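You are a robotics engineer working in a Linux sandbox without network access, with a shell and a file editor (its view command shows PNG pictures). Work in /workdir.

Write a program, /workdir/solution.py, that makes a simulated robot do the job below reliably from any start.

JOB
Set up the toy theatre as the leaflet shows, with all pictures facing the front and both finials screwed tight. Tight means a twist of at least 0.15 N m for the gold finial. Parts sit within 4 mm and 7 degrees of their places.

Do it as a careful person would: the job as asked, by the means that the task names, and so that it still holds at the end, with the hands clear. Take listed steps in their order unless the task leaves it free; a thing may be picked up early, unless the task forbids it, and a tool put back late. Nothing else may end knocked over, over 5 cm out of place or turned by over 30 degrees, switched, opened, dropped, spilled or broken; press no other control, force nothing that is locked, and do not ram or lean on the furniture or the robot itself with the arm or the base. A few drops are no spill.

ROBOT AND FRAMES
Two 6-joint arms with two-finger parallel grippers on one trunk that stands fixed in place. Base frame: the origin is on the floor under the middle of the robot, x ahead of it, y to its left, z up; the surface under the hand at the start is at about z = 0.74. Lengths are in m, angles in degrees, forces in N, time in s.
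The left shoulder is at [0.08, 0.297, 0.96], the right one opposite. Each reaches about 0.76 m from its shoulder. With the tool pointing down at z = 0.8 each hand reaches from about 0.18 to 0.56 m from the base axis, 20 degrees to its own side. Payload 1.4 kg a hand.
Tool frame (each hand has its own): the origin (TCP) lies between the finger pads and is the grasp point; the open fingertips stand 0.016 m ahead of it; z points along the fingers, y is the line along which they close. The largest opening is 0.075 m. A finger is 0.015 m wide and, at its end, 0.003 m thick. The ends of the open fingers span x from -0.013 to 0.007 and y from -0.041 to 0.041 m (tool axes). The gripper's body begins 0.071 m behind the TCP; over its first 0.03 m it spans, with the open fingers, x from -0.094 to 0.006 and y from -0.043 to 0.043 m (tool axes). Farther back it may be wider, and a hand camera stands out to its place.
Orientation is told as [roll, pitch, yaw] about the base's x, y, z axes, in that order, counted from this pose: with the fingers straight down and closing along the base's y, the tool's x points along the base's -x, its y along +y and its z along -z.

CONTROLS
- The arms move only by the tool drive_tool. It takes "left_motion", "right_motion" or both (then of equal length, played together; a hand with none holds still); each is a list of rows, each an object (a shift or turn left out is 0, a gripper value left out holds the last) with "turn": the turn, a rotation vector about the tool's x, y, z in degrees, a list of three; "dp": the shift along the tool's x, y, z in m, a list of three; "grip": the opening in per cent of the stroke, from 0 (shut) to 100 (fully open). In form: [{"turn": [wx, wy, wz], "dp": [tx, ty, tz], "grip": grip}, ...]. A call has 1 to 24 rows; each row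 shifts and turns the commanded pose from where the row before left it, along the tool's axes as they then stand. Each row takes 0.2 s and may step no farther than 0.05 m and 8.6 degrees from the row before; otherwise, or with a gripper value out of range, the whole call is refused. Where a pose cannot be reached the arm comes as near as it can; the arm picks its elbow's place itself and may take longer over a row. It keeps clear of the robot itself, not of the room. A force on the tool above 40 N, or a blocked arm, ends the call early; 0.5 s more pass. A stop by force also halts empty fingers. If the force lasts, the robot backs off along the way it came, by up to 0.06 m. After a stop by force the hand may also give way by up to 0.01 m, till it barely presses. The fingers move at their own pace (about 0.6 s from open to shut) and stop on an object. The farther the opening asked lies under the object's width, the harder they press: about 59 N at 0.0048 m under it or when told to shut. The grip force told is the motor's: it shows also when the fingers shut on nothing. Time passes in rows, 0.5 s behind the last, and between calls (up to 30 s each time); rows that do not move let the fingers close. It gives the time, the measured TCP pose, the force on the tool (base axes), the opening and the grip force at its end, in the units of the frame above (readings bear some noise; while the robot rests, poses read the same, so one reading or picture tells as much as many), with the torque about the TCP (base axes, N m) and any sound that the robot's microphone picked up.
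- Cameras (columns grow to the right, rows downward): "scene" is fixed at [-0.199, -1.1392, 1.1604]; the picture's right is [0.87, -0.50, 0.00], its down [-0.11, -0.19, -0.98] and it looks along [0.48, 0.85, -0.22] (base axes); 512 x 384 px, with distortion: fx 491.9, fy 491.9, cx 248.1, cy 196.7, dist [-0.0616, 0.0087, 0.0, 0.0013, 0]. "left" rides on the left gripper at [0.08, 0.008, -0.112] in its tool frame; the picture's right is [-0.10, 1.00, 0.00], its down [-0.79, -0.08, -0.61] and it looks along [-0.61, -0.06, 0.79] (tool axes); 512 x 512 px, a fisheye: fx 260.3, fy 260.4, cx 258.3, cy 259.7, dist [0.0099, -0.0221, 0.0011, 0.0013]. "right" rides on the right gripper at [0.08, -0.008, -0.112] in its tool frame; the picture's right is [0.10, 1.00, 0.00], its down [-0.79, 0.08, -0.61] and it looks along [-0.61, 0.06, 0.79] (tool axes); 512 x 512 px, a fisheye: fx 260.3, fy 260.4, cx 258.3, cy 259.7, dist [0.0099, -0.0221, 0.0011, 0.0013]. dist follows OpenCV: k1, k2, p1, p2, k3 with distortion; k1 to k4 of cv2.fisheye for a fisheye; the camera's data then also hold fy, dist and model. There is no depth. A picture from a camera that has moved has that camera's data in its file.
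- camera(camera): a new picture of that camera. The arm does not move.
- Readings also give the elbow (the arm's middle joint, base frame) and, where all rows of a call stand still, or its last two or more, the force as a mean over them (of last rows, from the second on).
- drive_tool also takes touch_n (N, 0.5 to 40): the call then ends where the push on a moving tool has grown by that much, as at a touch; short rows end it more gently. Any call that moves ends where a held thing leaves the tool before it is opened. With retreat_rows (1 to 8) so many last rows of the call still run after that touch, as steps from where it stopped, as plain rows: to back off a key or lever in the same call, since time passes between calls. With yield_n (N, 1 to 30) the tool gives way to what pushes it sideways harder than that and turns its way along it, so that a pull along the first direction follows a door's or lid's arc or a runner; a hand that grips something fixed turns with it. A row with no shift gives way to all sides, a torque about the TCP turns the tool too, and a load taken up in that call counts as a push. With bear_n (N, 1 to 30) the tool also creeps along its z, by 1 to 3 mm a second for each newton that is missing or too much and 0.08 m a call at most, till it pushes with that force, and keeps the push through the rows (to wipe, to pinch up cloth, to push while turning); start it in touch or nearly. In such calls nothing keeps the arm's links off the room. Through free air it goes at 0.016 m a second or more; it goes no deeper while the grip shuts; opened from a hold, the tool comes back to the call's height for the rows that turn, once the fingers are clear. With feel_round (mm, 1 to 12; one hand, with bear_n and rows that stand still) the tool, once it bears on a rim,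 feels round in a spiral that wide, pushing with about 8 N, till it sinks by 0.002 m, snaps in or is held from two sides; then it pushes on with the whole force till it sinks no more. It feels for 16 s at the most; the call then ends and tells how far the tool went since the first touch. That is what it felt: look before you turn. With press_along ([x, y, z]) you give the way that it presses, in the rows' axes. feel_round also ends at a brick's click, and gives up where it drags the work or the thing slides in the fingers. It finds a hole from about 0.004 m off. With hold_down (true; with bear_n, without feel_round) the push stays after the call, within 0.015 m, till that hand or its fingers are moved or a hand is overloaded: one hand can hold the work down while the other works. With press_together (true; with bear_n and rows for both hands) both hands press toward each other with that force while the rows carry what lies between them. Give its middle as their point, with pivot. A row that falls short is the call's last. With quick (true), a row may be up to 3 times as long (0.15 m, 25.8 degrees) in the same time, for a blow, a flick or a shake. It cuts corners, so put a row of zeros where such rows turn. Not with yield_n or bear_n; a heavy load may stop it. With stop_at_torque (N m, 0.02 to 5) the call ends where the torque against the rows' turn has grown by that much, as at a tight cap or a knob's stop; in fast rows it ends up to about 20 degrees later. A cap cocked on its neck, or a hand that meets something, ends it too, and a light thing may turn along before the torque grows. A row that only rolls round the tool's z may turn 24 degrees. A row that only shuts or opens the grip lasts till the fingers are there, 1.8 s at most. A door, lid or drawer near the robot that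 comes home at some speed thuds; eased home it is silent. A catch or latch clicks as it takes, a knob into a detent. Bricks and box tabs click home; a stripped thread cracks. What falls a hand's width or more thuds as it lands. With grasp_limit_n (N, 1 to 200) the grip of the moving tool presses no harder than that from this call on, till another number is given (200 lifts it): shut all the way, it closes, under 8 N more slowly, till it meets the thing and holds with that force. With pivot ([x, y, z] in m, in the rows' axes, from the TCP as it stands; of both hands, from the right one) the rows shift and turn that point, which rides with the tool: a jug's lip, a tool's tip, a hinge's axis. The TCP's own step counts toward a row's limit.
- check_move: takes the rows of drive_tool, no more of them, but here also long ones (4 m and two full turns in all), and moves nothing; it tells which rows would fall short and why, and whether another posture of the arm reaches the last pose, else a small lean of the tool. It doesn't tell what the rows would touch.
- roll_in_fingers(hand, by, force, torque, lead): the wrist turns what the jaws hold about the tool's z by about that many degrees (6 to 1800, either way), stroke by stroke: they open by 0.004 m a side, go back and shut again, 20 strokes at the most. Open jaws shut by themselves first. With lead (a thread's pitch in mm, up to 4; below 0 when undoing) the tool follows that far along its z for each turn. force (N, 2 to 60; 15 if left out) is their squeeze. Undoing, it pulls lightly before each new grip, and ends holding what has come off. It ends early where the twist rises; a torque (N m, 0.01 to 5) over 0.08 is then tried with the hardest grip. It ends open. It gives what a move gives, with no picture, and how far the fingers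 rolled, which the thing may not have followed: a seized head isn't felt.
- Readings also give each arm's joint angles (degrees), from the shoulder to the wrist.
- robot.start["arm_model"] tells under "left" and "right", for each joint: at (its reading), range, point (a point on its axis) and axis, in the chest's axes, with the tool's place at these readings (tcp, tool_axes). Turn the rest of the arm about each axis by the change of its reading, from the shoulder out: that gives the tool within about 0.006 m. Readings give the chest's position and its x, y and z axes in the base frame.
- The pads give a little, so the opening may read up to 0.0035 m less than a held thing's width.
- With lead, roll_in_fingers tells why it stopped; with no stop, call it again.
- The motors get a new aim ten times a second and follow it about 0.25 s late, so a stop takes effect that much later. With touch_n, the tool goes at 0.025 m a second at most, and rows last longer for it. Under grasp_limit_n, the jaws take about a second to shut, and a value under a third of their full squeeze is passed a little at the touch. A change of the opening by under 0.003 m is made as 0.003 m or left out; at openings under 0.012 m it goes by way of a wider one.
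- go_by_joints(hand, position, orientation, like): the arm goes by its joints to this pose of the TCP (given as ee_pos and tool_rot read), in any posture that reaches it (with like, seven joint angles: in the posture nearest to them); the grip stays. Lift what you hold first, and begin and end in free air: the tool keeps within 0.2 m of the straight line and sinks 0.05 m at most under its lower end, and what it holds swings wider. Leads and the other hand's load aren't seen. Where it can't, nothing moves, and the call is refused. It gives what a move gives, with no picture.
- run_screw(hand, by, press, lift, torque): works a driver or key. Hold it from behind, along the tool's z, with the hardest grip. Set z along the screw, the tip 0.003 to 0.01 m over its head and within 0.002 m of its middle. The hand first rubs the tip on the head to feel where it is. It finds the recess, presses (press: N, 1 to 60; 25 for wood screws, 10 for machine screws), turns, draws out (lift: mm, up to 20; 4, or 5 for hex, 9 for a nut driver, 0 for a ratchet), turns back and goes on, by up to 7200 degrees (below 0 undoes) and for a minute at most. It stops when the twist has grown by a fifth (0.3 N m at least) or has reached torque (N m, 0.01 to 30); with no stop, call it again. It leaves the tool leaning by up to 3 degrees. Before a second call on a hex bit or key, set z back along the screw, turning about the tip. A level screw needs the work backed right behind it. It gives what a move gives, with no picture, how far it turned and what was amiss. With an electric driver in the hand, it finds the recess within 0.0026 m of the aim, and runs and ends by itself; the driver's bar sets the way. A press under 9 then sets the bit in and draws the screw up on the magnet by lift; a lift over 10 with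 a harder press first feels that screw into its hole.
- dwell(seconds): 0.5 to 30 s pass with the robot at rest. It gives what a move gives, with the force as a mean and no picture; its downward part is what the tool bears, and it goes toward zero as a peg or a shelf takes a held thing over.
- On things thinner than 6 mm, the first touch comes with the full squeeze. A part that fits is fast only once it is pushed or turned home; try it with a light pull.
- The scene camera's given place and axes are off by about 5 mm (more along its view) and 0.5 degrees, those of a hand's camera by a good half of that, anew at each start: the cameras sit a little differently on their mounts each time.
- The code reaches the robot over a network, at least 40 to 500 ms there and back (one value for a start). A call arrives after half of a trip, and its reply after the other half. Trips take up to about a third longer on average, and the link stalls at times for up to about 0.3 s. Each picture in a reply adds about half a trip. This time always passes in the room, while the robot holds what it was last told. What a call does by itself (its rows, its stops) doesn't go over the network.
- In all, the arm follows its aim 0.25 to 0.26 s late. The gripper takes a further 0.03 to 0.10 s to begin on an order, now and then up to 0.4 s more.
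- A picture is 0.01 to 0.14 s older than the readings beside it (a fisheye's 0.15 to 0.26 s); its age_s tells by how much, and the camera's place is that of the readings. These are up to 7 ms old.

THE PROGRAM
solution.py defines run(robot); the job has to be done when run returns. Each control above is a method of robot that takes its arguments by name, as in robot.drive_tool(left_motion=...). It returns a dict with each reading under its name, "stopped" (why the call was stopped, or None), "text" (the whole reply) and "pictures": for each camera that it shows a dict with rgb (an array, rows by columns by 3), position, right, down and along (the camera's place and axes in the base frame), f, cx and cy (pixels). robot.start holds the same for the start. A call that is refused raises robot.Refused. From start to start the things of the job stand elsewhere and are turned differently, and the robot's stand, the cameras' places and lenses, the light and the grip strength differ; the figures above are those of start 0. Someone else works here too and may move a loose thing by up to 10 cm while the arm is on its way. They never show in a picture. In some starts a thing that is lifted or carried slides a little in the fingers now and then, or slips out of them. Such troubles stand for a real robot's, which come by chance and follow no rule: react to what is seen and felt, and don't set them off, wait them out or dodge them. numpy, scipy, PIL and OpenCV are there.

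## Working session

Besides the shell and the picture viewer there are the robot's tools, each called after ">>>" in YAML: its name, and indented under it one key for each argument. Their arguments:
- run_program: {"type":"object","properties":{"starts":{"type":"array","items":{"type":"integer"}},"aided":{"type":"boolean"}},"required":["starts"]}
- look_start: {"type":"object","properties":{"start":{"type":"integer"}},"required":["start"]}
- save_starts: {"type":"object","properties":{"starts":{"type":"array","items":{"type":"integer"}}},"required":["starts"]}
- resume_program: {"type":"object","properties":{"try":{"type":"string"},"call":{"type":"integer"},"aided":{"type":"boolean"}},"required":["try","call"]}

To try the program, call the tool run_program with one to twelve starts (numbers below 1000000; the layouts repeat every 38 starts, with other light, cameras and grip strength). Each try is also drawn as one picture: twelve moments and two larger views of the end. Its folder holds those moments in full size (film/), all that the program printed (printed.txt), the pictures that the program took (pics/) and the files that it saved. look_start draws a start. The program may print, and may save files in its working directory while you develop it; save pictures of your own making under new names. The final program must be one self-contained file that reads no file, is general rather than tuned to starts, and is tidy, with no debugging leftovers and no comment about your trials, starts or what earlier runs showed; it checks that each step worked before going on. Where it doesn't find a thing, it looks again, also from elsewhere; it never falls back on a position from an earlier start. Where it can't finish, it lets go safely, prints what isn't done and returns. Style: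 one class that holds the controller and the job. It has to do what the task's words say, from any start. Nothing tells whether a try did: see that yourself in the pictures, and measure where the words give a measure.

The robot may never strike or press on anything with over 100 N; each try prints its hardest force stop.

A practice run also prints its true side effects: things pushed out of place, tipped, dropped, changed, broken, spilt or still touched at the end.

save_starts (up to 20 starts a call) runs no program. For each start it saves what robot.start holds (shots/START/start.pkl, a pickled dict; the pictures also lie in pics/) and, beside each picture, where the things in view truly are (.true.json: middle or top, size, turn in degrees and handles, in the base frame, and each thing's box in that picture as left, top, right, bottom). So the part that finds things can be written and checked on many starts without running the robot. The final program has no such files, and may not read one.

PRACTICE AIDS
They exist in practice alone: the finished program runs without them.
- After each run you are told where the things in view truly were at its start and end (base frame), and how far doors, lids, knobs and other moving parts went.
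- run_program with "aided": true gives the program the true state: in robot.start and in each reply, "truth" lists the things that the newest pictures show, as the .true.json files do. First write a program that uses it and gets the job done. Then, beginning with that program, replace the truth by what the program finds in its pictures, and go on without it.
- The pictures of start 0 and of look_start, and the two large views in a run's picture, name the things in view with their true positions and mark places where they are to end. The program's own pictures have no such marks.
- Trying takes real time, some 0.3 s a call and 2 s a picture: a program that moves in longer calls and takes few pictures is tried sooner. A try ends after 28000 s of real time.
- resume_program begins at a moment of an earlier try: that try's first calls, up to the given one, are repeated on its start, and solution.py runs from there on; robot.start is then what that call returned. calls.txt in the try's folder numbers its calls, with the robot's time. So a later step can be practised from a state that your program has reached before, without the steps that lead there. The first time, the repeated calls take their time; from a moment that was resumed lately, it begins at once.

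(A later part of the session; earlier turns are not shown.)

```bash
cd /workdir && cat dev/plan.py dev/kit.py
```

```text
from find import *


# ---------------------------------------------------------------- grips

PAD = MM * np.array([(-3, 14.5), (4, 14.5), (-7, 8), (3, 8), (-12, 1), (2, 1), (-14, -6), (0, -6)])  # tool x, z
EDGE_HOLDS = {  # where a cutout that lies flat has parallel edges: closing axis, width, middle (y, z)
    'flower bank': [(2, 29, (0, 14.5)), (2, 26, (-55, 23))], 'creature': [(1, 43, (0, 26)), (1, 51, (0, 5))],
    'pine tree': [(1, 12, (0, 22)), (1, 45, (0, 29))], 'oak tree': [(1, 15, (0, 40)), (1, 68, (0, 78))],
    'tower': [(1, 28, (0, 45)), (1, 28, (0, 80))], 'mountain': [(2, 41, (56, 30)), (2, 61, (8, 30))], 'night sky': [],
}


def holds_of(part):
    """Where the part has parallel faces (mm): closing axis, width, middles, and how far past these the fingertips may go."""
    def line(x, y, zs):
        return [(x, y, z) for z in zs]

    if part.kind == 'cutout':
        face = part.model.skin[part.model.skin[:, 0] < -1.9 * MM] * (0, 1, 1)
        face = face[np.argsort(-cKDTree(face).query_ball_point(face, 8 * MM, return_length=True), kind='stable')]
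        return [(0, 4, face[thin_out(face, 0.006 + part.model.radius / 8)] / MM, (9,))] + [
            (axis, width, [(0, *middle)], (1.5,)) for axis, width, middle in EDGE_HOLDS[part.name]]
    if part.kind == 'post':
        inward, heights = -np.sign(part.place[1, 3]), (24, 50, 80, 110, 130)
        return [(0, 16, line(0, 0, heights), (2.5, 5.5, 11)), (1, 16, line(0, 0, heights), (2.5,)),
                (1, 27.5, line(0, 5.7 * inward, (26,)), (2.5, 5.5, 11)), (1, 23, line(0, 3.5 * inward, (58,)), (2.5, 5.5, 11)),
                (1, 40.6, line(0, 12.3 * inward, (133,)), (2.5, 5.5, 11))]
    if part.kind == 'arch':
        ys = (-75, -45, -20, 0, 20, 45, 75)
        return [(0, 24, [(-2, y, 4) for y in ys], (4, 9)), (0, 4, [(-12, y, 21 - abs(y) / 5) for y in ys[2:5]], (7,)),
                (2, 8, [(3, y, 4) for y in ys], (8,))]
    return [(0, 24, [(0, 0, 7.5)], (3.5,))]


def make_grips(part):
    """All poses of the tool, in the part's axes, in which it can hold the part, with their widths and costs."""
    tree, found = cKDTree(part.model.skin), []
    angles = np.arange(0, 360, 15)[:, None] * DEG
    for axis, width, middles, depths in holds_of(part):
        across = np.eye(3)[axis]
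        axes = spin(angles * across) @ np.roll(np.eye(3), axis - 1, 0)
        axes = np.concatenate([axes, axes * (-1, -1, 1)])
        if part.kind == 'finial':
            axes = (spin(angles[:12] * Z)[:, None] @ axes[axes[:, 2, 2] < -0.45]).reshape(-1, 3, 3)
        tools = np.concatenate([pose((np.array(middles)[:, None] + (depth - 16) * axes[:, :, 2]) * MM, axes).reshape(-1, 4, 4)
                                for depth in depths])
        pads = [np.insert(PAD, 1, side * width * MM / 2, 1) for side in (1, -1)]
        touch = np.sort([(tree.query(apply(tools, pad), distance_upper_bound=2.3 * MM)[0] < 1).mean(1) for pad in pads], 0)
        touch = 0.6 * touch[0] + 0.4 * touch[1]
        some = np.flatnonzero(touch > (0.45 if width == 4 else 0))
        balls = gripper_balls((width + 5) * MM)
        some = some[(tree.query(apply(tools[some], balls[:, :3]), distance_upper_bound=0.04)[0] > balls[:, 3]
                     + np.where(balls[:, 2] < -0.055, 5 * MM, 0)).all(1)]
        found.append((tools[some], np.full(len(some), width * MM), touch[some]))
    tools, widths, touch = (np.concatenate(each) for each in zip(*found))
    lever = length((tools[:, :3, 3] - part.model.middle) * (1, 1, 0.3))
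    on_curtain_edge = (part.kind == 'post') & (widths > 0.02)
    return Thing(poses=tools, widths=widths, costs=1.5 * (1 - touch) ** 2 + (lever / 0.075) ** 2 + 1.5 * on_curtain_edge)


def handle_grips(hand):
    """The poses of the tool, in the board's axes, in which it can hold the handle on its side."""
    tilts = np.tile((0, -15, -30), 3)[:, None] * DEG
    axes = spin(tilts * Y) @ TOOL_DOWN
    middles = np.repeat([(x, HANDLE_Y * hand.side, -0.008) for x in (-0.07, -0.03, 0.01)], 3, 0)
    return Thing(poses=pose(middles - 0.013 * axes[:, :, 2], axes), widths=np.full(9, 0.0105), costs=-tilts[:, 0])


def shortlist(hand, grips, costs, most):
    """The cheapest of the hand's grips that differ from each other, as holds."""
    order = np.argsort(costs)[:np.isfinite(costs).sum()]
    tools = grips.poses[order]
    order = order[thin_out(np.c_[tools[:, :3, 3] / 0.04, 1.5 * tools[:, :3, 2], tools[:, :3, 1]], 1)]
    return [Thing(hand=hand, index=k, pose=grips.poses[k], width=grips.widths[k]) for k in order[:most]]


def way_out(tools):
    """The direction in which open fingers leave these poses: backward and upward, without brushing what is between them."""
    return unit(0.7 * (Z - tools[..., :3, 1] * tools[..., 2:3, 1]) - tools[..., :3, 2])


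def grip_costs(hand, part, grips, place, room, slack, skew=np.eye(4)):
    """What each grip costs with the part at this place, with the fingers opened by the slack on either side.

    The cost is infinite where the arm can't reach the grip, leave it and lift it, or has no room to."""
    tools = place @ skew @ grips.poses
    costs = np.full(len(tools), np.inf)
    near = np.flatnonzero((to_joints(hand, tools)[1] > -8 * DEG) & (tools[:, 2, 2] < 0.3))
    itself = cKDTree(apply(place, part.model.skin))
    for width in np.unique(grips.widths[near]):
        some = near[grips.widths[near] == width]
        out = way_out(tools[some])
        stops = np.array([shifted(tools[some], shift) for shift in (0, 0.016 * out, 0.04 * out, 0.025 * Z)])
        joints, spare = joints_for(hand, stops)
        spare, gaps, parting = spare.min(0), np.full(len(some), 1.0), np.zeros(len(some))
        gripper = gripper_balls(min(width + 2 * slack, 0.075))
        for k in range(len(stops)):
            free = np.flatnonzero((spare > 2 * DEG) & (gaps > 2.5 * MM))
            middles, radii = arm_balls(hand, joints[k, free], stops[k, free], gripper)
            gaps[free] = np.minimum(gaps[free], gaps_in(room, middles, radii, 4 * MM))
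            if k < 3:
                parting[free] = (itself.query(middles, distance_upper_bound=0.06)[0] - radii).min(1)
                gaps[free] *= parting[free] > 0.5 * MM
        costs[some] = np.where((spare > 2 * DEG) & (gaps > 2.5 * MM), grips.costs[some] + 2.5 * np.exp(-spare / (6 * DEG))
                               + 3 * np.exp(-np.maximum(gaps, 0) / (4 * MM)) + 0.6 * (parting < 0.01), np.inf)
    return costs


def holds_agree(first, second, model):
    """Whether each gripper, opened, can come straight to its hold on the model while the other has its own."""
    for still, moving in ((first, second), (second, first)):
        shut, opened = gripper_balls(still.width), gripper_balls(min(moving.width + 0.02, 0.075))
        middles = apply(moving.pose @ pose(-np.arange(0, 0.05, 0.015)[:, None] * Z), opened[:, :3])
        if gaps_between(middles, opened[:, 3], (apply(still.pose, shut[:, :3])[None], shut[:, 3])).min() < 0.01:
            return False
        if (cKDTree(model.skin).query(middles[1:], distance_upper_bound=0.04)[0] < opened[:, 3]).any():
            return False
    return True
from see import *


# ---------------------------------------------------------------- the kit (mm)
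# Stage axes: origin in the middle of its top, x away from the audience, y to the audience's left, z up.
# The board's axes are those that the stage has where it is delivered.

SLOTS = {  # the slot in the stage (x, y, length) and the rack on the board (x, y)
    'flower bank': ((-50, 0, 84), (-137, 250)),
    'creature': ((-26, -2, 52), (-83, 250)),
    'pine tree': ((-2, -72, 20), (-27, 200)),
    'oak tree': ((-2, 58, 28), (-27, 300)),
    'tower': ((22, -42, 38), (-30, -285)),
    'mountain': ((46, 0, 110), (31, 250)),
    'night sky': ((70, 0, 140), (89, 250)),
}
POST_HOLES = {'left post': (-70, 100), 'right post': (-70, -100)}
POST_TOP = 146.5 * MM * Z
HANDLE_Y = 374 * MM


def around(middle, half):
    return middle - half, middle + half


def stage_model():
    openings = [(x, y, 2.2, length / 2) for (x, y, length), _ in SLOTS.values()]
    openings += [(x, y, 5.1, 5.1) for x, y in POST_HOLES.values()]
    return shape(box((-84, 84), (-114, 114), (-18, 0), 'red', 'wood'),
                 *[box(around(x, a), around(y, b), (0, 0.02), 'hole') for x, y, a, b in openings])


def board_model():
    solids = [box((-175, 125), (-380, 380), (-24, -18), 'board')]
    solids += [box((-85, 35), around(y, 4), (-18, 0), 'rack', 'wood') for y in (-374, 374)]
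    for (_, _, length), (x, y) in SLOTS.values():
        solids += [box(around(x, 8), around(y, length / 2 + 8), (-18, -8), 'rack', 'wood'),
                   box(around(x, 2.4), around(y, length / 2), (-8, -7.98), 'rock')]
    for y in (-230, -320):
        solids += [box(around(75, 11), around(y, 11), (-18, -6), 'rack', 'wood'),
                   box(around(75, 5.1), around(y, 5.1), (-6, -5.98), 'rock')]
    solids += [box(around(x, 6), (-181, -162), (-18, 2), 'rack', 'wood') for x in (-95, 45)]
    return shape(*solids, pitch=4 * MM)


def over_board(points, margin):
    """Which points, given in the board's axes, lie this far within its outline."""
    return (np.abs(points[..., :2] - (-0.025, 0)) < np.array([0.15, 0.38]) - margin).all(-1)


def table_model():
    return shape(box((-230, 600), (-800, 800), (-50, -24), 'table', exact=False))


def mirrored(*half):
    """A whole outline from the y, z pairs of its left half."""
    half = np.reshape(half, (-1, 2))
    return np.r_[half, (half[::-1] * (-1, 1))[half[::-1, 0] != 0]]


CUTOUTS = {  # painted patches as y, z pairs from the middle of the tab's lower edge
    'flower bank': [('green', (70, 10, 69, 22, 65, 30, 56, 35, 47, 33, 40.5, 26, 35, 29.5, 26, 31, 18, 29, 13, 24.5,
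                               7, 28, 0, 29, -8, 28, -14, 24.5, -19, 30, -28, 32, -36, 30, -41, 27, -46, 34, -55, 37,
                               -64, 33, -69, 23, -70, 10))],
    'creature': [('ply', (21, 17, 21.5, 34.5, 27, 37, 30, 44, 29.5, 52, 24, 57, 28, 63, 34, 64, 34, 72, 44, 73, 45.5, 79,
                          30, 87.5, 26.5, 88, 22, 99, 18.5, 88, 15, 85, 12, 77, 6, 85, -4, 88.5, -18, 89, -14.5, 75, -9, 73.5,
                          -9, 66, -14.5, 66, -17, 62, -30.5, 66, -26.5, 77, -28.5, 86, -37.5, 90, -45, 86, -47.5, 78, -37, 60,
                          -30, 55, -29.5, 44, -24, 35, -21, 17)),
                 ('bark', mirrored(37, 10, 32, 17)),
                 ('teal', (19, 17, 21, 34.5, 10.5, 34.5, 12, 17)),
                 ('teal', (25, 41, 25, 55, -17, 56, -18, 60.5, -29, 62, -33, 68, -38.5, 68, -34, 59, -25, 55, -29, 48, -28, 41,
                           -23, 35.5, -23.5, 29, -19.5, 17, -12, 17, -12, 23, -6.5, 31, -7, 34.5, -16, 35.5, -5, 40, 12, 42)),
                 ('purple', (11.5, 56, 10.5, 71, 5, 83, -5, 87, -17, 88, -13, 76, -8, 74, -7.5, 56))],
    'pine tree': [('pine', mirrored(22.5, 28, 13, 48.3, 19.5, 48.3, 10.5, 68, 15.5, 68, 0, 107)),
                  ('bark', mirrored(15, 10, 6, 16, 6, 28))],
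    'oak tree': [('orange', mirrored(0, 60, 9, 62.5, 21, 61, 30, 65.5, 34.5, 76, 33, 84, 29.5, 89, 29, 97, 24, 103.5,
                                     15, 106.5, 9, 112.5, 0, 115)),
                 ('bark', mirrored(20, 10, 9.5, 17, 7, 40, 9, 62))],
    'tower': [('rock', mirrored(27, 10, 23, 23, 14, 33)), ('wall', mirrored(14, 33, 14, 92)),
              ('red', mirrored(19, 92, 0, 127))],
    'mountain': [('purple', (90, 10, 90, 45, 72, 62, 56, 50, 30, 78, 8, 60, -18, 90, -50, 54, -69, 72, -90, 50, -90, 10))],
    'night sky': [('dusk', mirrored(92, 10, 92, 75)), ('night', mirrored(92, 75, 92, 138))],
}


def cutout_model(name):
    """Origin in the middle of the tab's lower edge; the picture faces -x."""
    half = SLOTS[name][0][2] / 2 - 0.3
    patches = [('ply', mirrored(half - 1.5, 0, half, 1.5, half, 10))] + CUTOUTS[name]
    return shape(*[prism(outline, 0, -2 - 0.01 * layer, 2 - 0.01 * layer, 'ply', (paint, 'ply'))
                   for layer, (paint, outline) in enumerate(patches)])


def post_model(side):
    """Origin under the peg; the curtain is flush with the front and points to the middle of the stage."""
    curtain = np.array([(8, 13), (20.5, 13), (18.3, 40), (12.7, 61), (31.7, 121), (33.6, 146.5), (8, 146.5)])
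    return shape(box((-8, 8), (-8, 8), (12, 146.5), 'gold'), box((-4.8, 4.8), (-4.8, 4.8), (0, 12), 'ply'),
                 loft(ring(3, 146.5, sides=8), ring(3, 165, sides=8), 'steel'),
                 prism(curtain * (-side, 1), 0, -8, -4, 'red'))


def arch_model():
    """Origin under the bar, midway between its holes; the fascia faces -x."""
    ys = np.linspace(0, 114, 13)
    hem = np.c_[ys, -11 - 5 * np.abs(np.sin(ys * np.pi / 38))]
    return shape(box((-10, 10), (-114, 114), (0, 8), 'red'),
                 prism(mirrored(*hem.ravel(), 114, 8, 62, 8, 40, 15, 20, 28, 0, 33), 0, -14, -10, 'red'),
                 prism(ring(12.5, 0, (0, 13))[:, :2], 0, -14.02, -9.98, 'unknown', exact=False),
                 *[loft(ring(3.3, -0.02, (0, y), 8), ring(3.3, 8.02, (0, y), 8), 'hole') for y in (-100, 100)])


def finial_model():
    """Origin in the middle of its foot."""
    profile = [(12.2, 0), (12.2, 11.5), (5.5, 15.5), (8.1, 20.5), (4.4, 26)]
    return shape(*[loft(ring(*low), ring(*high), 'gold') for low, high in zip(profile, profile[1:])], pitch=2 * MM)


def make_parts():
    """The parts in the order of the leaflet.

    Each has its usual places on the board (homes), its place on the stage, how deep it goes in there, and the
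    sides that can be up when it is put aside (rests). To be searched for, it has a shape (guide), the sides of
    that which can be up, and the turns that it is easily mistaken by (mixups)."""
    def part(name, kind, model, homes, place, foot, depth, rests, ups, guide=None, mixups=(), posts=()):
        return Thing(name=name, kind=kind, model=model, homes=homes, place=place, depth=depth * MM, posts=posts,
                     feet=np.outer((1, -1), foot * MM * Y), rests=rests, ups=ups, guide=guide or model,
                     mixups=[np.eye(4), *mixups], parent=None, pose=None, grips=None, done=False)

    def at(*place, turn=0):
        return pose(np.array(place) * MM, spin(turn * DEG * Z))

    column = shape(box((-8, 8), (-8, 8), (12, 146.5), 'gold'))
    turns = [end @ at(0, 0, 0, turn=turn) for end in (np.eye(4), pose(158.5 * MM * Z, TOOL_DOWN)) for turn in range(0, 360, 45)]
    cutouts = [part(name, 'cutout', cutout_model(name), [at(*rack, -18)], at(x, y, -10), width / 2, 10, [-X, X], [-X, X])
               for name, ((x, y, width), rack) in SLOTS.items()]
    posts = [part(name, 'post', post_model(np.sign(y)), [at(75, -275 + 45 * np.sign(y), -18)], at(x, y, -12), 5, 12,
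                  [X, -X, -np.sign(y) * Y], [X], column, turns[1:]) for name, (x, y) in POST_HOLES.items()]
    leanings = [spin(tilt * DEG * Y) @ Z for tilt in (-35, -90, 90, 150)]
    arch = part('arch', 'arch', arch_model(), [at(-25, -172, 2, turn=-90)], at(-70, 0, 136), 100, 17, leanings[:1], leanings,
                posts=posts)
    finial = finial_model()
    finials = [part(post.name.replace('post', 'finial'), 'finial', finial, [], post.place @ at(0, 0, 156), 0, 9, [Z], [Z, X],
                    posts=[post]) for post in posts[::-1]]
    return cutouts + posts + [arch] + finials
```

```bash
cd /workdir && cat dev/see.py
```

```text
from contextlib import contextmanager, suppress
from types import SimpleNamespace as Thing

import cv2
import numpy as np
from scipy import ndimage
from scipy.sparse.csgraph import dijkstra
from scipy.spatial import cKDTree
from scipy.spatial.distance import cdist
from scipy.spatial.transform import Rotation

MM, DEG = 1e-3, np.pi / 180
X, Y, Z = np.eye(3)
TOOL_DOWN = np.diag([-1.0, 1, -1])
TABLE_HEIGHT = 0.74


# ---------------------------------------------------------------- poses

def spin(vectors):
    """The rotation matrices of rotation vectors."""
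    vectors = np.asarray(vectors, float)
    if vectors.ndim == 1:
        return cv2.Rodrigues(vectors)[0]
    return Rotation.from_rotvec(vectors.reshape(-1, 3)).as_matrix().reshape(*vectors.shape, 3)


def spin_of(matrices):
    return Rotation.from_matrix(matrices.reshape(-1, 3, 3)).as_rotvec().reshape(matrices.shape[:-1])


def pose(place=(0, 0, 0), axes=np.eye(3)):
    result = np.zeros((*np.broadcast_shapes(np.shape(place)[:-1], axes.shape[:-2]), 4, 4))
    result[..., :3, :3], result[..., :3, 3], result[..., 3, 3] = axes, place, 1
    return result


def inverse(poses):
    axes = np.swapaxes(poses[..., :3, :3], -1, -2)
    return pose(-(axes @ poses[..., :3, 3:])[..., 0], axes)


def apply(poses, points):
    shift = poses[..., :3, 3] if poses.ndim == 2 else poses[..., None, :3, 3]
    return np.asarray(points, float) @ np.swapaxes(poses[..., :3, :3], -1, -2) + shift


def nudge(poses, twists):
    """The poses shifted and turned in their own axes."""
    return poses @ pose(twists[..., :3], spin(twists[..., 3:]))


def twist_to(poses, goals):
    steps = inverse(poses) @ goals
    return np.concatenate([steps[..., :3, 3], spin_of(steps[..., :3, :3])], -1)


def turned(vectors):
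    return pose(axes=spin(vectors))


def shifted(poses, shifts):
    return pose(poses[..., :3, 3] + shifts, poses[..., :3, :3])


def length(vectors):
    return np.linalg.norm(vectors, axis=-1)


def unit(vectors):
    return vectors / (length(vectors)[..., None] + 1e-12)


def spread(shift, turn):
    """A pose's uncertainty from standard deviations in mm and degrees."""
    return np.diag(np.r_[np.ones(3) * shift * MM, np.ones(3) * turn * DEG])


def spread_flat(shift, turn):
    """The same for a thing that can only slide on a level top."""
    return spread(shift, turn)[:, [0, 1, 5]]


# ---------------------------------------------------------------- solids

PAINTS = {  # as they look where the board is an even grey of 135
    'unknown': (128, 128, 128), 'table': (185, 160, 126), 'board': (135, 135, 135), 'wood': (197, 147, 103),
    'rack': (91, 64, 38), 'hole': (19, 10, 5), 'ply': (165, 138, 100), 'hand': (36, 33, 31), 'red': (140, 38, 39),
    'gold': (153, 120, 48), 'steel': (120, 118, 115), 'green': (56, 72, 25), 'purple': (43, 27, 59),
    'orange': (120, 61, 9), 'pine': (18, 47, 22), 'teal': (19, 67, 61), 'bark': (39, 18, 7), 'rock': (61, 56, 50),
    'wall': (107, 101, 92), 'dusk': (87, 64, 63), 'night': (35, 36, 72),
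}
PAINT = {name: index for index, name in enumerate(PAINTS)}


def triangulate(outline):
    """Index triples that cover a simple polygon."""
    def turn(a, b, c):
        return (b[0] - a[0]) * (c[..., 1] - a[1]) - (b[1] - a[1]) * (c[..., 0] - a[0])
    left = list(range(len(outline)))
    if cv2.contourArea(outline.astype(np.float32), True) < 0:
        left.reverse()
    triples = []
    while len(left) > 2:
        for k in range(len(left)):
            ear = [left[k - 2], left[k - 1], left[k]]
            a, b, c = outline[ear]
            rest = outline[[i for i in left if i not in ear]].reshape(-1, 2)
            if turn(a, b, c) > 0 and not ((turn(a, b, rest) >= 0) & (turn(b, c, rest) >= 0)
                                          & (turn(c, a, rest) >= 0)).any():
                break
        triples.append(ear)
        left.remove(ear[1])
    return triples


def loft(first, second, paint, caps=None, outline=None, exact=True):
    """A solid between two rings of points (mm); its edges are measured in pictures only if exact."""
    first, second = np.array(first, float) * MM, np.array(second, float) * MM
    count = len(first)
    fan = triangulate(outline) if outline is not None else [(0, k, k + 1) for k in range(1, count - 1)]
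    after = np.roll(np.arange(count), -1)
    faces = np.concatenate([first[np.array(fan)], second[np.array(fan)],
                            np.stack([first, first[after], second[after]], 1),
                            np.stack([first, second[after], second], 1)])
    caps = caps or (paint, paint)
    paints = np.repeat([PAINT[caps[0]], PAINT[caps[1]], PAINT[paint]], [len(fan), len(fan), 2 * count])
    edges = np.concatenate([np.stack(pair, 1) for pair in
                            ((first, first[after]), (second, second[after]), (first, second))])
    return faces, paints, edges if exact else edges[:0]


def prism(outline, axis, low, high, paint, caps=None, exact=True):
    outline = np.array(outline, float).reshape(-1, 2)
    return loft(np.insert(outline, axis, low, 1), np.insert(outline, axis, high, 1), paint, caps, outline, exact)


def box(xs, ys, zs, paint, top=None, exact=True):
    return prism([(xs[0], ys[0]), (xs[1], ys[0]), (xs[1], ys[1]), (xs[0], ys[1])], 2, *zs, paint,
                 (paint, top or paint), exact)


def ring(radius, z, middle=(0, 0), sides=16):
    angles = np.arange(sides) * 2 * np.pi / sides
    return np.c_[middle[0] + radius * np.cos(angles), middle[1] + radius * np.sin(angles), np.full(sides, z)]


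def thin_out(points, pitch):
    """Indices that keep one point in each cell of a grid."""
    return np.sort(np.unique(np.round(points / pitch) @ np.pi ** np.arange(points.shape[1]), return_index=True)[1])


def shape(*solids, pitch=2.5 * MM):
    """Joins solids into a model: faces, points with directions along the edges, and points all over its skin."""
    faces, paints, edges = (np.concatenate(each) for each in zip(*solids))
    counts = np.maximum(1, np.round(length(edges[:, 1] - edges[:, 0]) / pitch)).astype(int)
    share = np.concatenate([(np.arange(n) + 0.5) / n for n in counts] + [[]])[:, None]
    edges = np.repeat(edges, counts, 0)
    points = edges[:, 0] * (1 - share) + edges[:, 1] * share
    areas = length(np.cross(faces[:, 1] - faces[:, 0], faces[:, 2] - faces[:, 0])) / 2
    corners = np.repeat(faces, np.ceil(areas / (1.5 * MM) ** 2).astype(int) * (areas < 0.02), 0)
    mixes = np.random.default_rng(0).dirichlet((1, 1, 1), len(corners))
    skin = np.r_[faces.reshape(-1, 3), points, np.einsum('ni,nij->nj', mixes, corners)]
    middle = (skin.min(0) + skin.max(0)) / 2
    return Thing(faces=faces, paints=paints, points=points, runs=unit(edges[:, 1] - edges[:, 0]),
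                 skin=skin[thin_out(skin, 2.5 * MM)], middle=middle, radius=length(skin - middle).max())


def cast(origin, rays, faces):
    """The nearest face (-1: none) and its distance along each ray."""
    corners = faces - origin
    walls = np.cross(corners, np.roll(corners, -1, 1))
    volume = np.sum(corners[:, 0] * walls[:, 1], 1)
    walls = (walls * np.sign(volume)[:, None, None]).astype(np.float32)
    nearest, depth = np.full(len(rays), -1), np.full(len(rays), 9.0)
    for start in range(0, len(rays), 2000):
        some = rays[start:start + 2000].astype(np.float32)
        inside = (some @ walls[:, 0].T > 0) & (some @ walls[:, 1].T >= 0) & (some @ walls[:, 2].T >= 0)
        ray, face = np.divmod(np.flatnonzero(inside), len(faces))
        far = np.abs(volume[face]) / np.sum(some[ray] * walls[face].sum(1), 1)
        order = np.argsort(-far)
        nearest[start + ray[order]], depth[start + ray[order]] = face[order], far[order]
    return nearest, depth


# ---------------------------------------------------------------- frames and pictures

def frame(name, parent, place, model=None):
    """A node of the scene: its pose in its parent's axes, and what it looks like."""
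    return Thing(name=name, parent=parent, pose=place, model=model)


def world(node):
    return node.pose if node.parent is None else world(node.parent) @ node.pose


def attach(node, parent):
    node.parent, node.pose = parent, inverse(world(parent)) @ world(node)


@contextmanager
def supposing(*changes):
    """Lets nodes stand elsewhere for a while; each change is a node, its parent and its pose."""
    before = [(node, node.parent, node.pose) for node, _, _ in changes]
    for node, parent, place in changes:
        node.parent, node.pose = parent, place
    yield
    for node, parent, place in before:
        node.parent, node.pose = parent, place


def frozen(node):
    return frame(node.name, None, world(node), node.model)


def spread_about(node, shift, turn, pivot=None):
    """A node's uncertainty along and about the axes of a pose; if none is given, upright ones in its middle."""
    local = inverse(world(node)) @ (pose(apply(world(node), node.model.middle)) if pivot is None else pivot)
    axes = local[:3, :3]
    return np.block([[axes, np.cross(local[:3, 3], axes.T).T], [0 * axes, axes]]) @ spread(shift, turn)


def tone(rgb):
    """Two hues that shading doesn't change, and the brightness."""
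    red, green, blue = np.moveaxis(np.log(np.maximum(rgb, 0) + 12.0), -1, 0)
    return np.stack([red - green, blue - green, 0.2 * (red + green + blue)], -1)


TONES = tone(np.array(list(PAINTS.values()), float))


def make_view(picture, eye, blinds=()):
    """A picture taken from the frame 'eye', with its colours balanced on the grey of the board."""
    view = Thing(eye=eye, blinds=list(blinds), rgb=cv2.GaussianBlur(picture['rgb'].astype(np.float32), (0, 0), 0.6),
                 focal=np.array([picture['f'], picture['fy']]), centre=np.array([picture['cx'], picture['cy']]),
                 lens=np.r_[picture['dist'][3::-1], 1.0])
    spots = np.mgrid[0.2:0.72:0.015, -0.5:0.5:0.015, TABLE_HEIGHT:1].reshape(3, -1).T
    pixels = project(view, spots)
    colours = sample(view.rgb, pixels[None])[0][in_picture(view, pixels, 20)]
    greys = colours[(colours.max(1) < 1.22 * colours.min(1)) & (colours.min(1) > 70)]
    if len(greys) > 40:
        view.rgb *= 135 / np.median(greys, 0)
    return view


def to_pixels(view, points):
    """Pixels of points given in the camera's axes (fisheye)."""
    radius = np.hypot(points[..., 0], points[..., 1]) + 1e-12
    angle = np.arctan2(radius, points[..., 2])
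    return points[..., :2] * (angle * np.polyval(view.lens, angle ** 2) / radius)[..., None] * view.focal + view.centre


def project(view, points):
    return to_pixels(view, apply(inverse(world(view.eye)), points))


def to_rays(view, pixels):
    """World directions of pixels."""
    flat = (pixels - view.centre) / view.focal
    radius = np.linalg.norm(flat, axis=-1, keepdims=True)
    angle = radius
    for _ in range(6):
        angle = radius / np.polyval(view.lens, np.minimum(angle, 1.4) ** 2)
    return np.concatenate([unit(flat) * np.sin(angle), np.cos(angle)], -1) @ world(view.eye)[:3, :3].T


def in_picture(view, pixels, margin=4):
    return ((pixels > margin) & (pixels < np.array(view.rgb.shape[1::-1]) - 1 - margin)).all(-1) & (
        np.linalg.norm(pixels - view.centre, axis=-1) < 1.08 * view.focal[0] - margin)


def sample(image, pixels):
    pixels = pixels.astype(np.float32)
    return cv2.remap(image, pixels[..., 0], pixels[..., 1], cv2.INTER_CUBIC, borderMode=cv2.BORDER_REPLICATE)


def look_along(view, pixels, nodes):
    """What the model shows at these pixels: the index of the node (-1: none), the paint and the distance."""
    origin, rays = world(view.eye)[:3, 3], to_rays(view, pixels)
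    owners, paints, depths = np.full(len(rays), -1), np.full(len(rays), PAINT['unknown']), np.full(len(rays), 9.0)
    for index, node in enumerate(nodes + view.blinds):
        place = world(node)
        middle = apply(place, node.model.middle) - origin
        some = np.flatnonzero(middle @ middle - np.maximum(rays @ middle, 0) ** 2 < node.model.radius ** 2)
        if len(some):
            face, depth = cast(origin, rays[some], apply(place, node.model.faces))
            nearer = depth < depths[some]
            some = some[nearer]
            owners[some], paints[some], depths[some] = index, node.model.paints[face[nearer]], depth[nearer]
    return owners, paints, depths


def outlines(view, nodes, wanted):
    """The visible points of the wanted nodes' edges at which two different paints meet."""
    found = []
    for node in wanted:
        points = apply(inverse(world(view.eye)) @ world(node), node.model.points)
        runs = node.model.runs @ (inverse(world(view.eye)) @ world(node))[:3, :3].T
        pixels = to_pixels(view, points)
        along = to_pixels(view, points + MM * runs) - pixels
        keep = np.flatnonzero(in_picture(view, pixels) & (np.linalg.norm(along, axis=1) > 0.12))
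        found.append((np.full(len(keep), [n is node for n in nodes].index(True)), node.model.points[keep],
                      pixels[keep], unit(along[keep, ::-1] * (1, -1)), np.linalg.norm(points[keep], axis=1)))
    owner, points, pixels, normals, depth = (np.concatenate(each) for each in zip(*found))
    owners, paints, depths = (each.reshape(2, -1) for each in
                              look_along(view, np.r_[pixels - 0.6 * normals, pixels + 0.6 * normals], nodes))
    own = (owners == owner) & (np.abs(depths - depth) < 0.006 + 0.03 * depth)
    hidden = (depths < depth - 0.003) & ~own
    keep = np.flatnonzero(own.any(0) & ~hidden.any(0) & (paints[0] != paints[1]))
    keep = keep[thin_out(np.c_[pixels[keep] / 2.5, paints[:, keep].T], 1)]
    return Thing(view=view, owner=owner[keep], points=points[keep], pixels=pixels[keep], normals=normals[keep],
                 paints=paints[:, keep], nodes=nodes)


def find_steps(marks, reach, most=5):
    """Searches the picture across each outline point for steps in colour like the expected one."""
    offsets = np.arange(-reach - 2, reach + 2.1, 0.5)
    lines = marks.pixels[:, None] + offsets[:, None] * marks.normals[:, None]
    along = marks.normals[:, None, ::-1] * (1, -1)
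    colours = sum(sample(marks.view.rgb, lines + side * along) for side in (-1, 0, 1)) / 3
    light = np.maximum(colours, 0) ** 1.5
    slope = light[:, 4:-2] - light[:, 2:-4]
    slope = np.linalg.norm(slope - 0.6 * slope.mean(-1, keepdims=True), axis=-1)
    before, here, after = slope[:, :-2], slope[:, 1:-1], slope[:, 2:]
    peak = (here > before) & (here >= after)
    places = offsets[4:-4] + 0.25 * peak * (after - before) / (2 * here - before - after + 1e-9)
    tones = tone(colours)
    seen = tones[:, 7:-1] - tones[:, 1:-7]
    expected = (TONES[marks.paints[1]] - TONES[marks.paints[0]])[:, None]
    shaded = expected + np.clip(seen - expected, -0.2, 0.2) * Z
    size = np.linalg.norm(seen, axis=-1)
    alike = np.clip(np.sum(unit(seen) * unit(shaded), -1), 0, 1) ** 2
    alike[(marks.paints == PAINT['unknown']).any(0)] = 0.5
    enough = np.clip(0.3 * np.linalg.norm(expected, axis=-1), 0.08, 0.3)
    merit = peak * alike * size ** 2 / (size ** 2 + enough ** 2) * in_picture(marks.view, lines[:, 4:-4], 1)
    best = np.argsort(-merit, 1)[:, :most]
    return np.take_along_axis(places, best, 1), np.take_along_axis(merit, best, 1)


def offsets_of(all_marks):
    """How far across its edge each outline point now lies from where it was marked (pixels)."""
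    result = []
    for marks in all_marks:
        back = inverse(world(marks.view.eye))
        poses = np.array([back @ world(node) for node in marks.nodes])[marks.owner]
        points = np.einsum('nij,nj->ni', poses[:, :3, :3], marks.points) + poses[:, :3, 3]
        result.append(np.sum((to_pixels(marks.view, points) - marks.pixels) * marks.normals, 1))
    return np.concatenate(result)


def fit(views, nodes, wanted, free, rounds=3):
    """Moves the free frames, given as (node, uncertainty), till the wanted nodes' outlines lie on the pictures' edges.

    Returns for each wanted node the number of its outline points and the share of them that was found."""
    starts = [node.pose for node, _ in free]
    ends = np.cumsum([doubt.shape[1] for _, doubt in free])

    def place(values):
        for (node, doubt), start, some in zip(free, starts, np.split(values, ends[:-1])):
            node.pose = nudge(start, doubt @ some)

    values, unity = np.zeros(ends[-1]), np.eye(ends[-1])
    chance = np.random.default_rng(0)
    covariance = unity
    for round_ in range(rounds):
        all_marks = [outlines(view, nodes, wanted) for view in views]
        owner = np.concatenate([marks.owner for marks in all_marks])
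        found = np.zeros(len(owner), bool)
        if len(owner) == 0:
            break
        slopes = []
        for step in unity:
            place(values + 0.01 * step)
            slopes.append(offsets_of(all_marks) / 0.01)
        slopes = np.array(slopes).T
        doubt = np.linalg.norm(slopes, axis=1) * 0.25 ** round_
        reach = int(np.clip(2.5 * np.percentile(doubt, 85), 3, 45))
        steps, merits = (np.concatenate(each) for each in zip(*(find_steps(marks, reach) for marks in all_marks
                                                                if len(marks.owner))))

        def settle(change, widths):
            for width in widths:
                misses = steps - (slopes @ change)[:, None]
                weights = merits * np.exp(-0.5 * (misses / width) ** 2)
                total = weights.sum(1)
                trust = total / (total + 0.1) * np.minimum(1, total + 0.3) / (2 * width) ** 2
                normal = slopes.T @ (trust[:, None] * slopes) + unity
                pull = slopes.T @ (trust * np.sum(weights * misses, 1) / (total + 1e-9))
                change = change + np.linalg.solve(normal, pull - values - change)
            return weights.max(1).sum() - np.sum((values + change) ** 2), change, normal, misses

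        tries = [(0 * values, reach / 2), (0 * values, 1.5)]
        if round_ == 0 and reach > 4:
            guesses = chance.normal(size=(1500, len(values)))
            some = chance.permutation(len(steps))[:300]
            misses = steps[some] - (guesses @ slopes[some].T)[..., None]
            worth = np.max(merits[some] * np.exp(-0.5 * (misses / (reach / 8 + 1)) ** 2), -1).sum(1)
            tries += [(guess, reach / 8 + 1) for guess in guesses[np.argsort(-worth)[:10]]]
        _, change, normal, misses = max((settle(guess, np.geomspace(width, 0.8, 12)) for guess, width in tries),
                                        key=lambda each: each[0])
        values, covariance = values + change, np.linalg.inv(normal)
        place(values)
        found = ((np.abs(misses) < 1.2) & (merits > 0.15)).any(1)
    by_view = np.split(found, np.cumsum([len(marks.owner) for marks in all_marks])[:-1])
    mine = {node.name: owner == [n is node for n in nodes].index(True) for node in wanted}
    return Thing(count={name: int(own.sum()) for name, own in mine.items()},
                 share={name: float(found[own].sum() / max(1, own.sum())) for name, own in mine.items()},
                 by_view=[(len(some), some.sum() / max(1, len(some))) for some in by_view],
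                 covariance=covariance, values=values)
```

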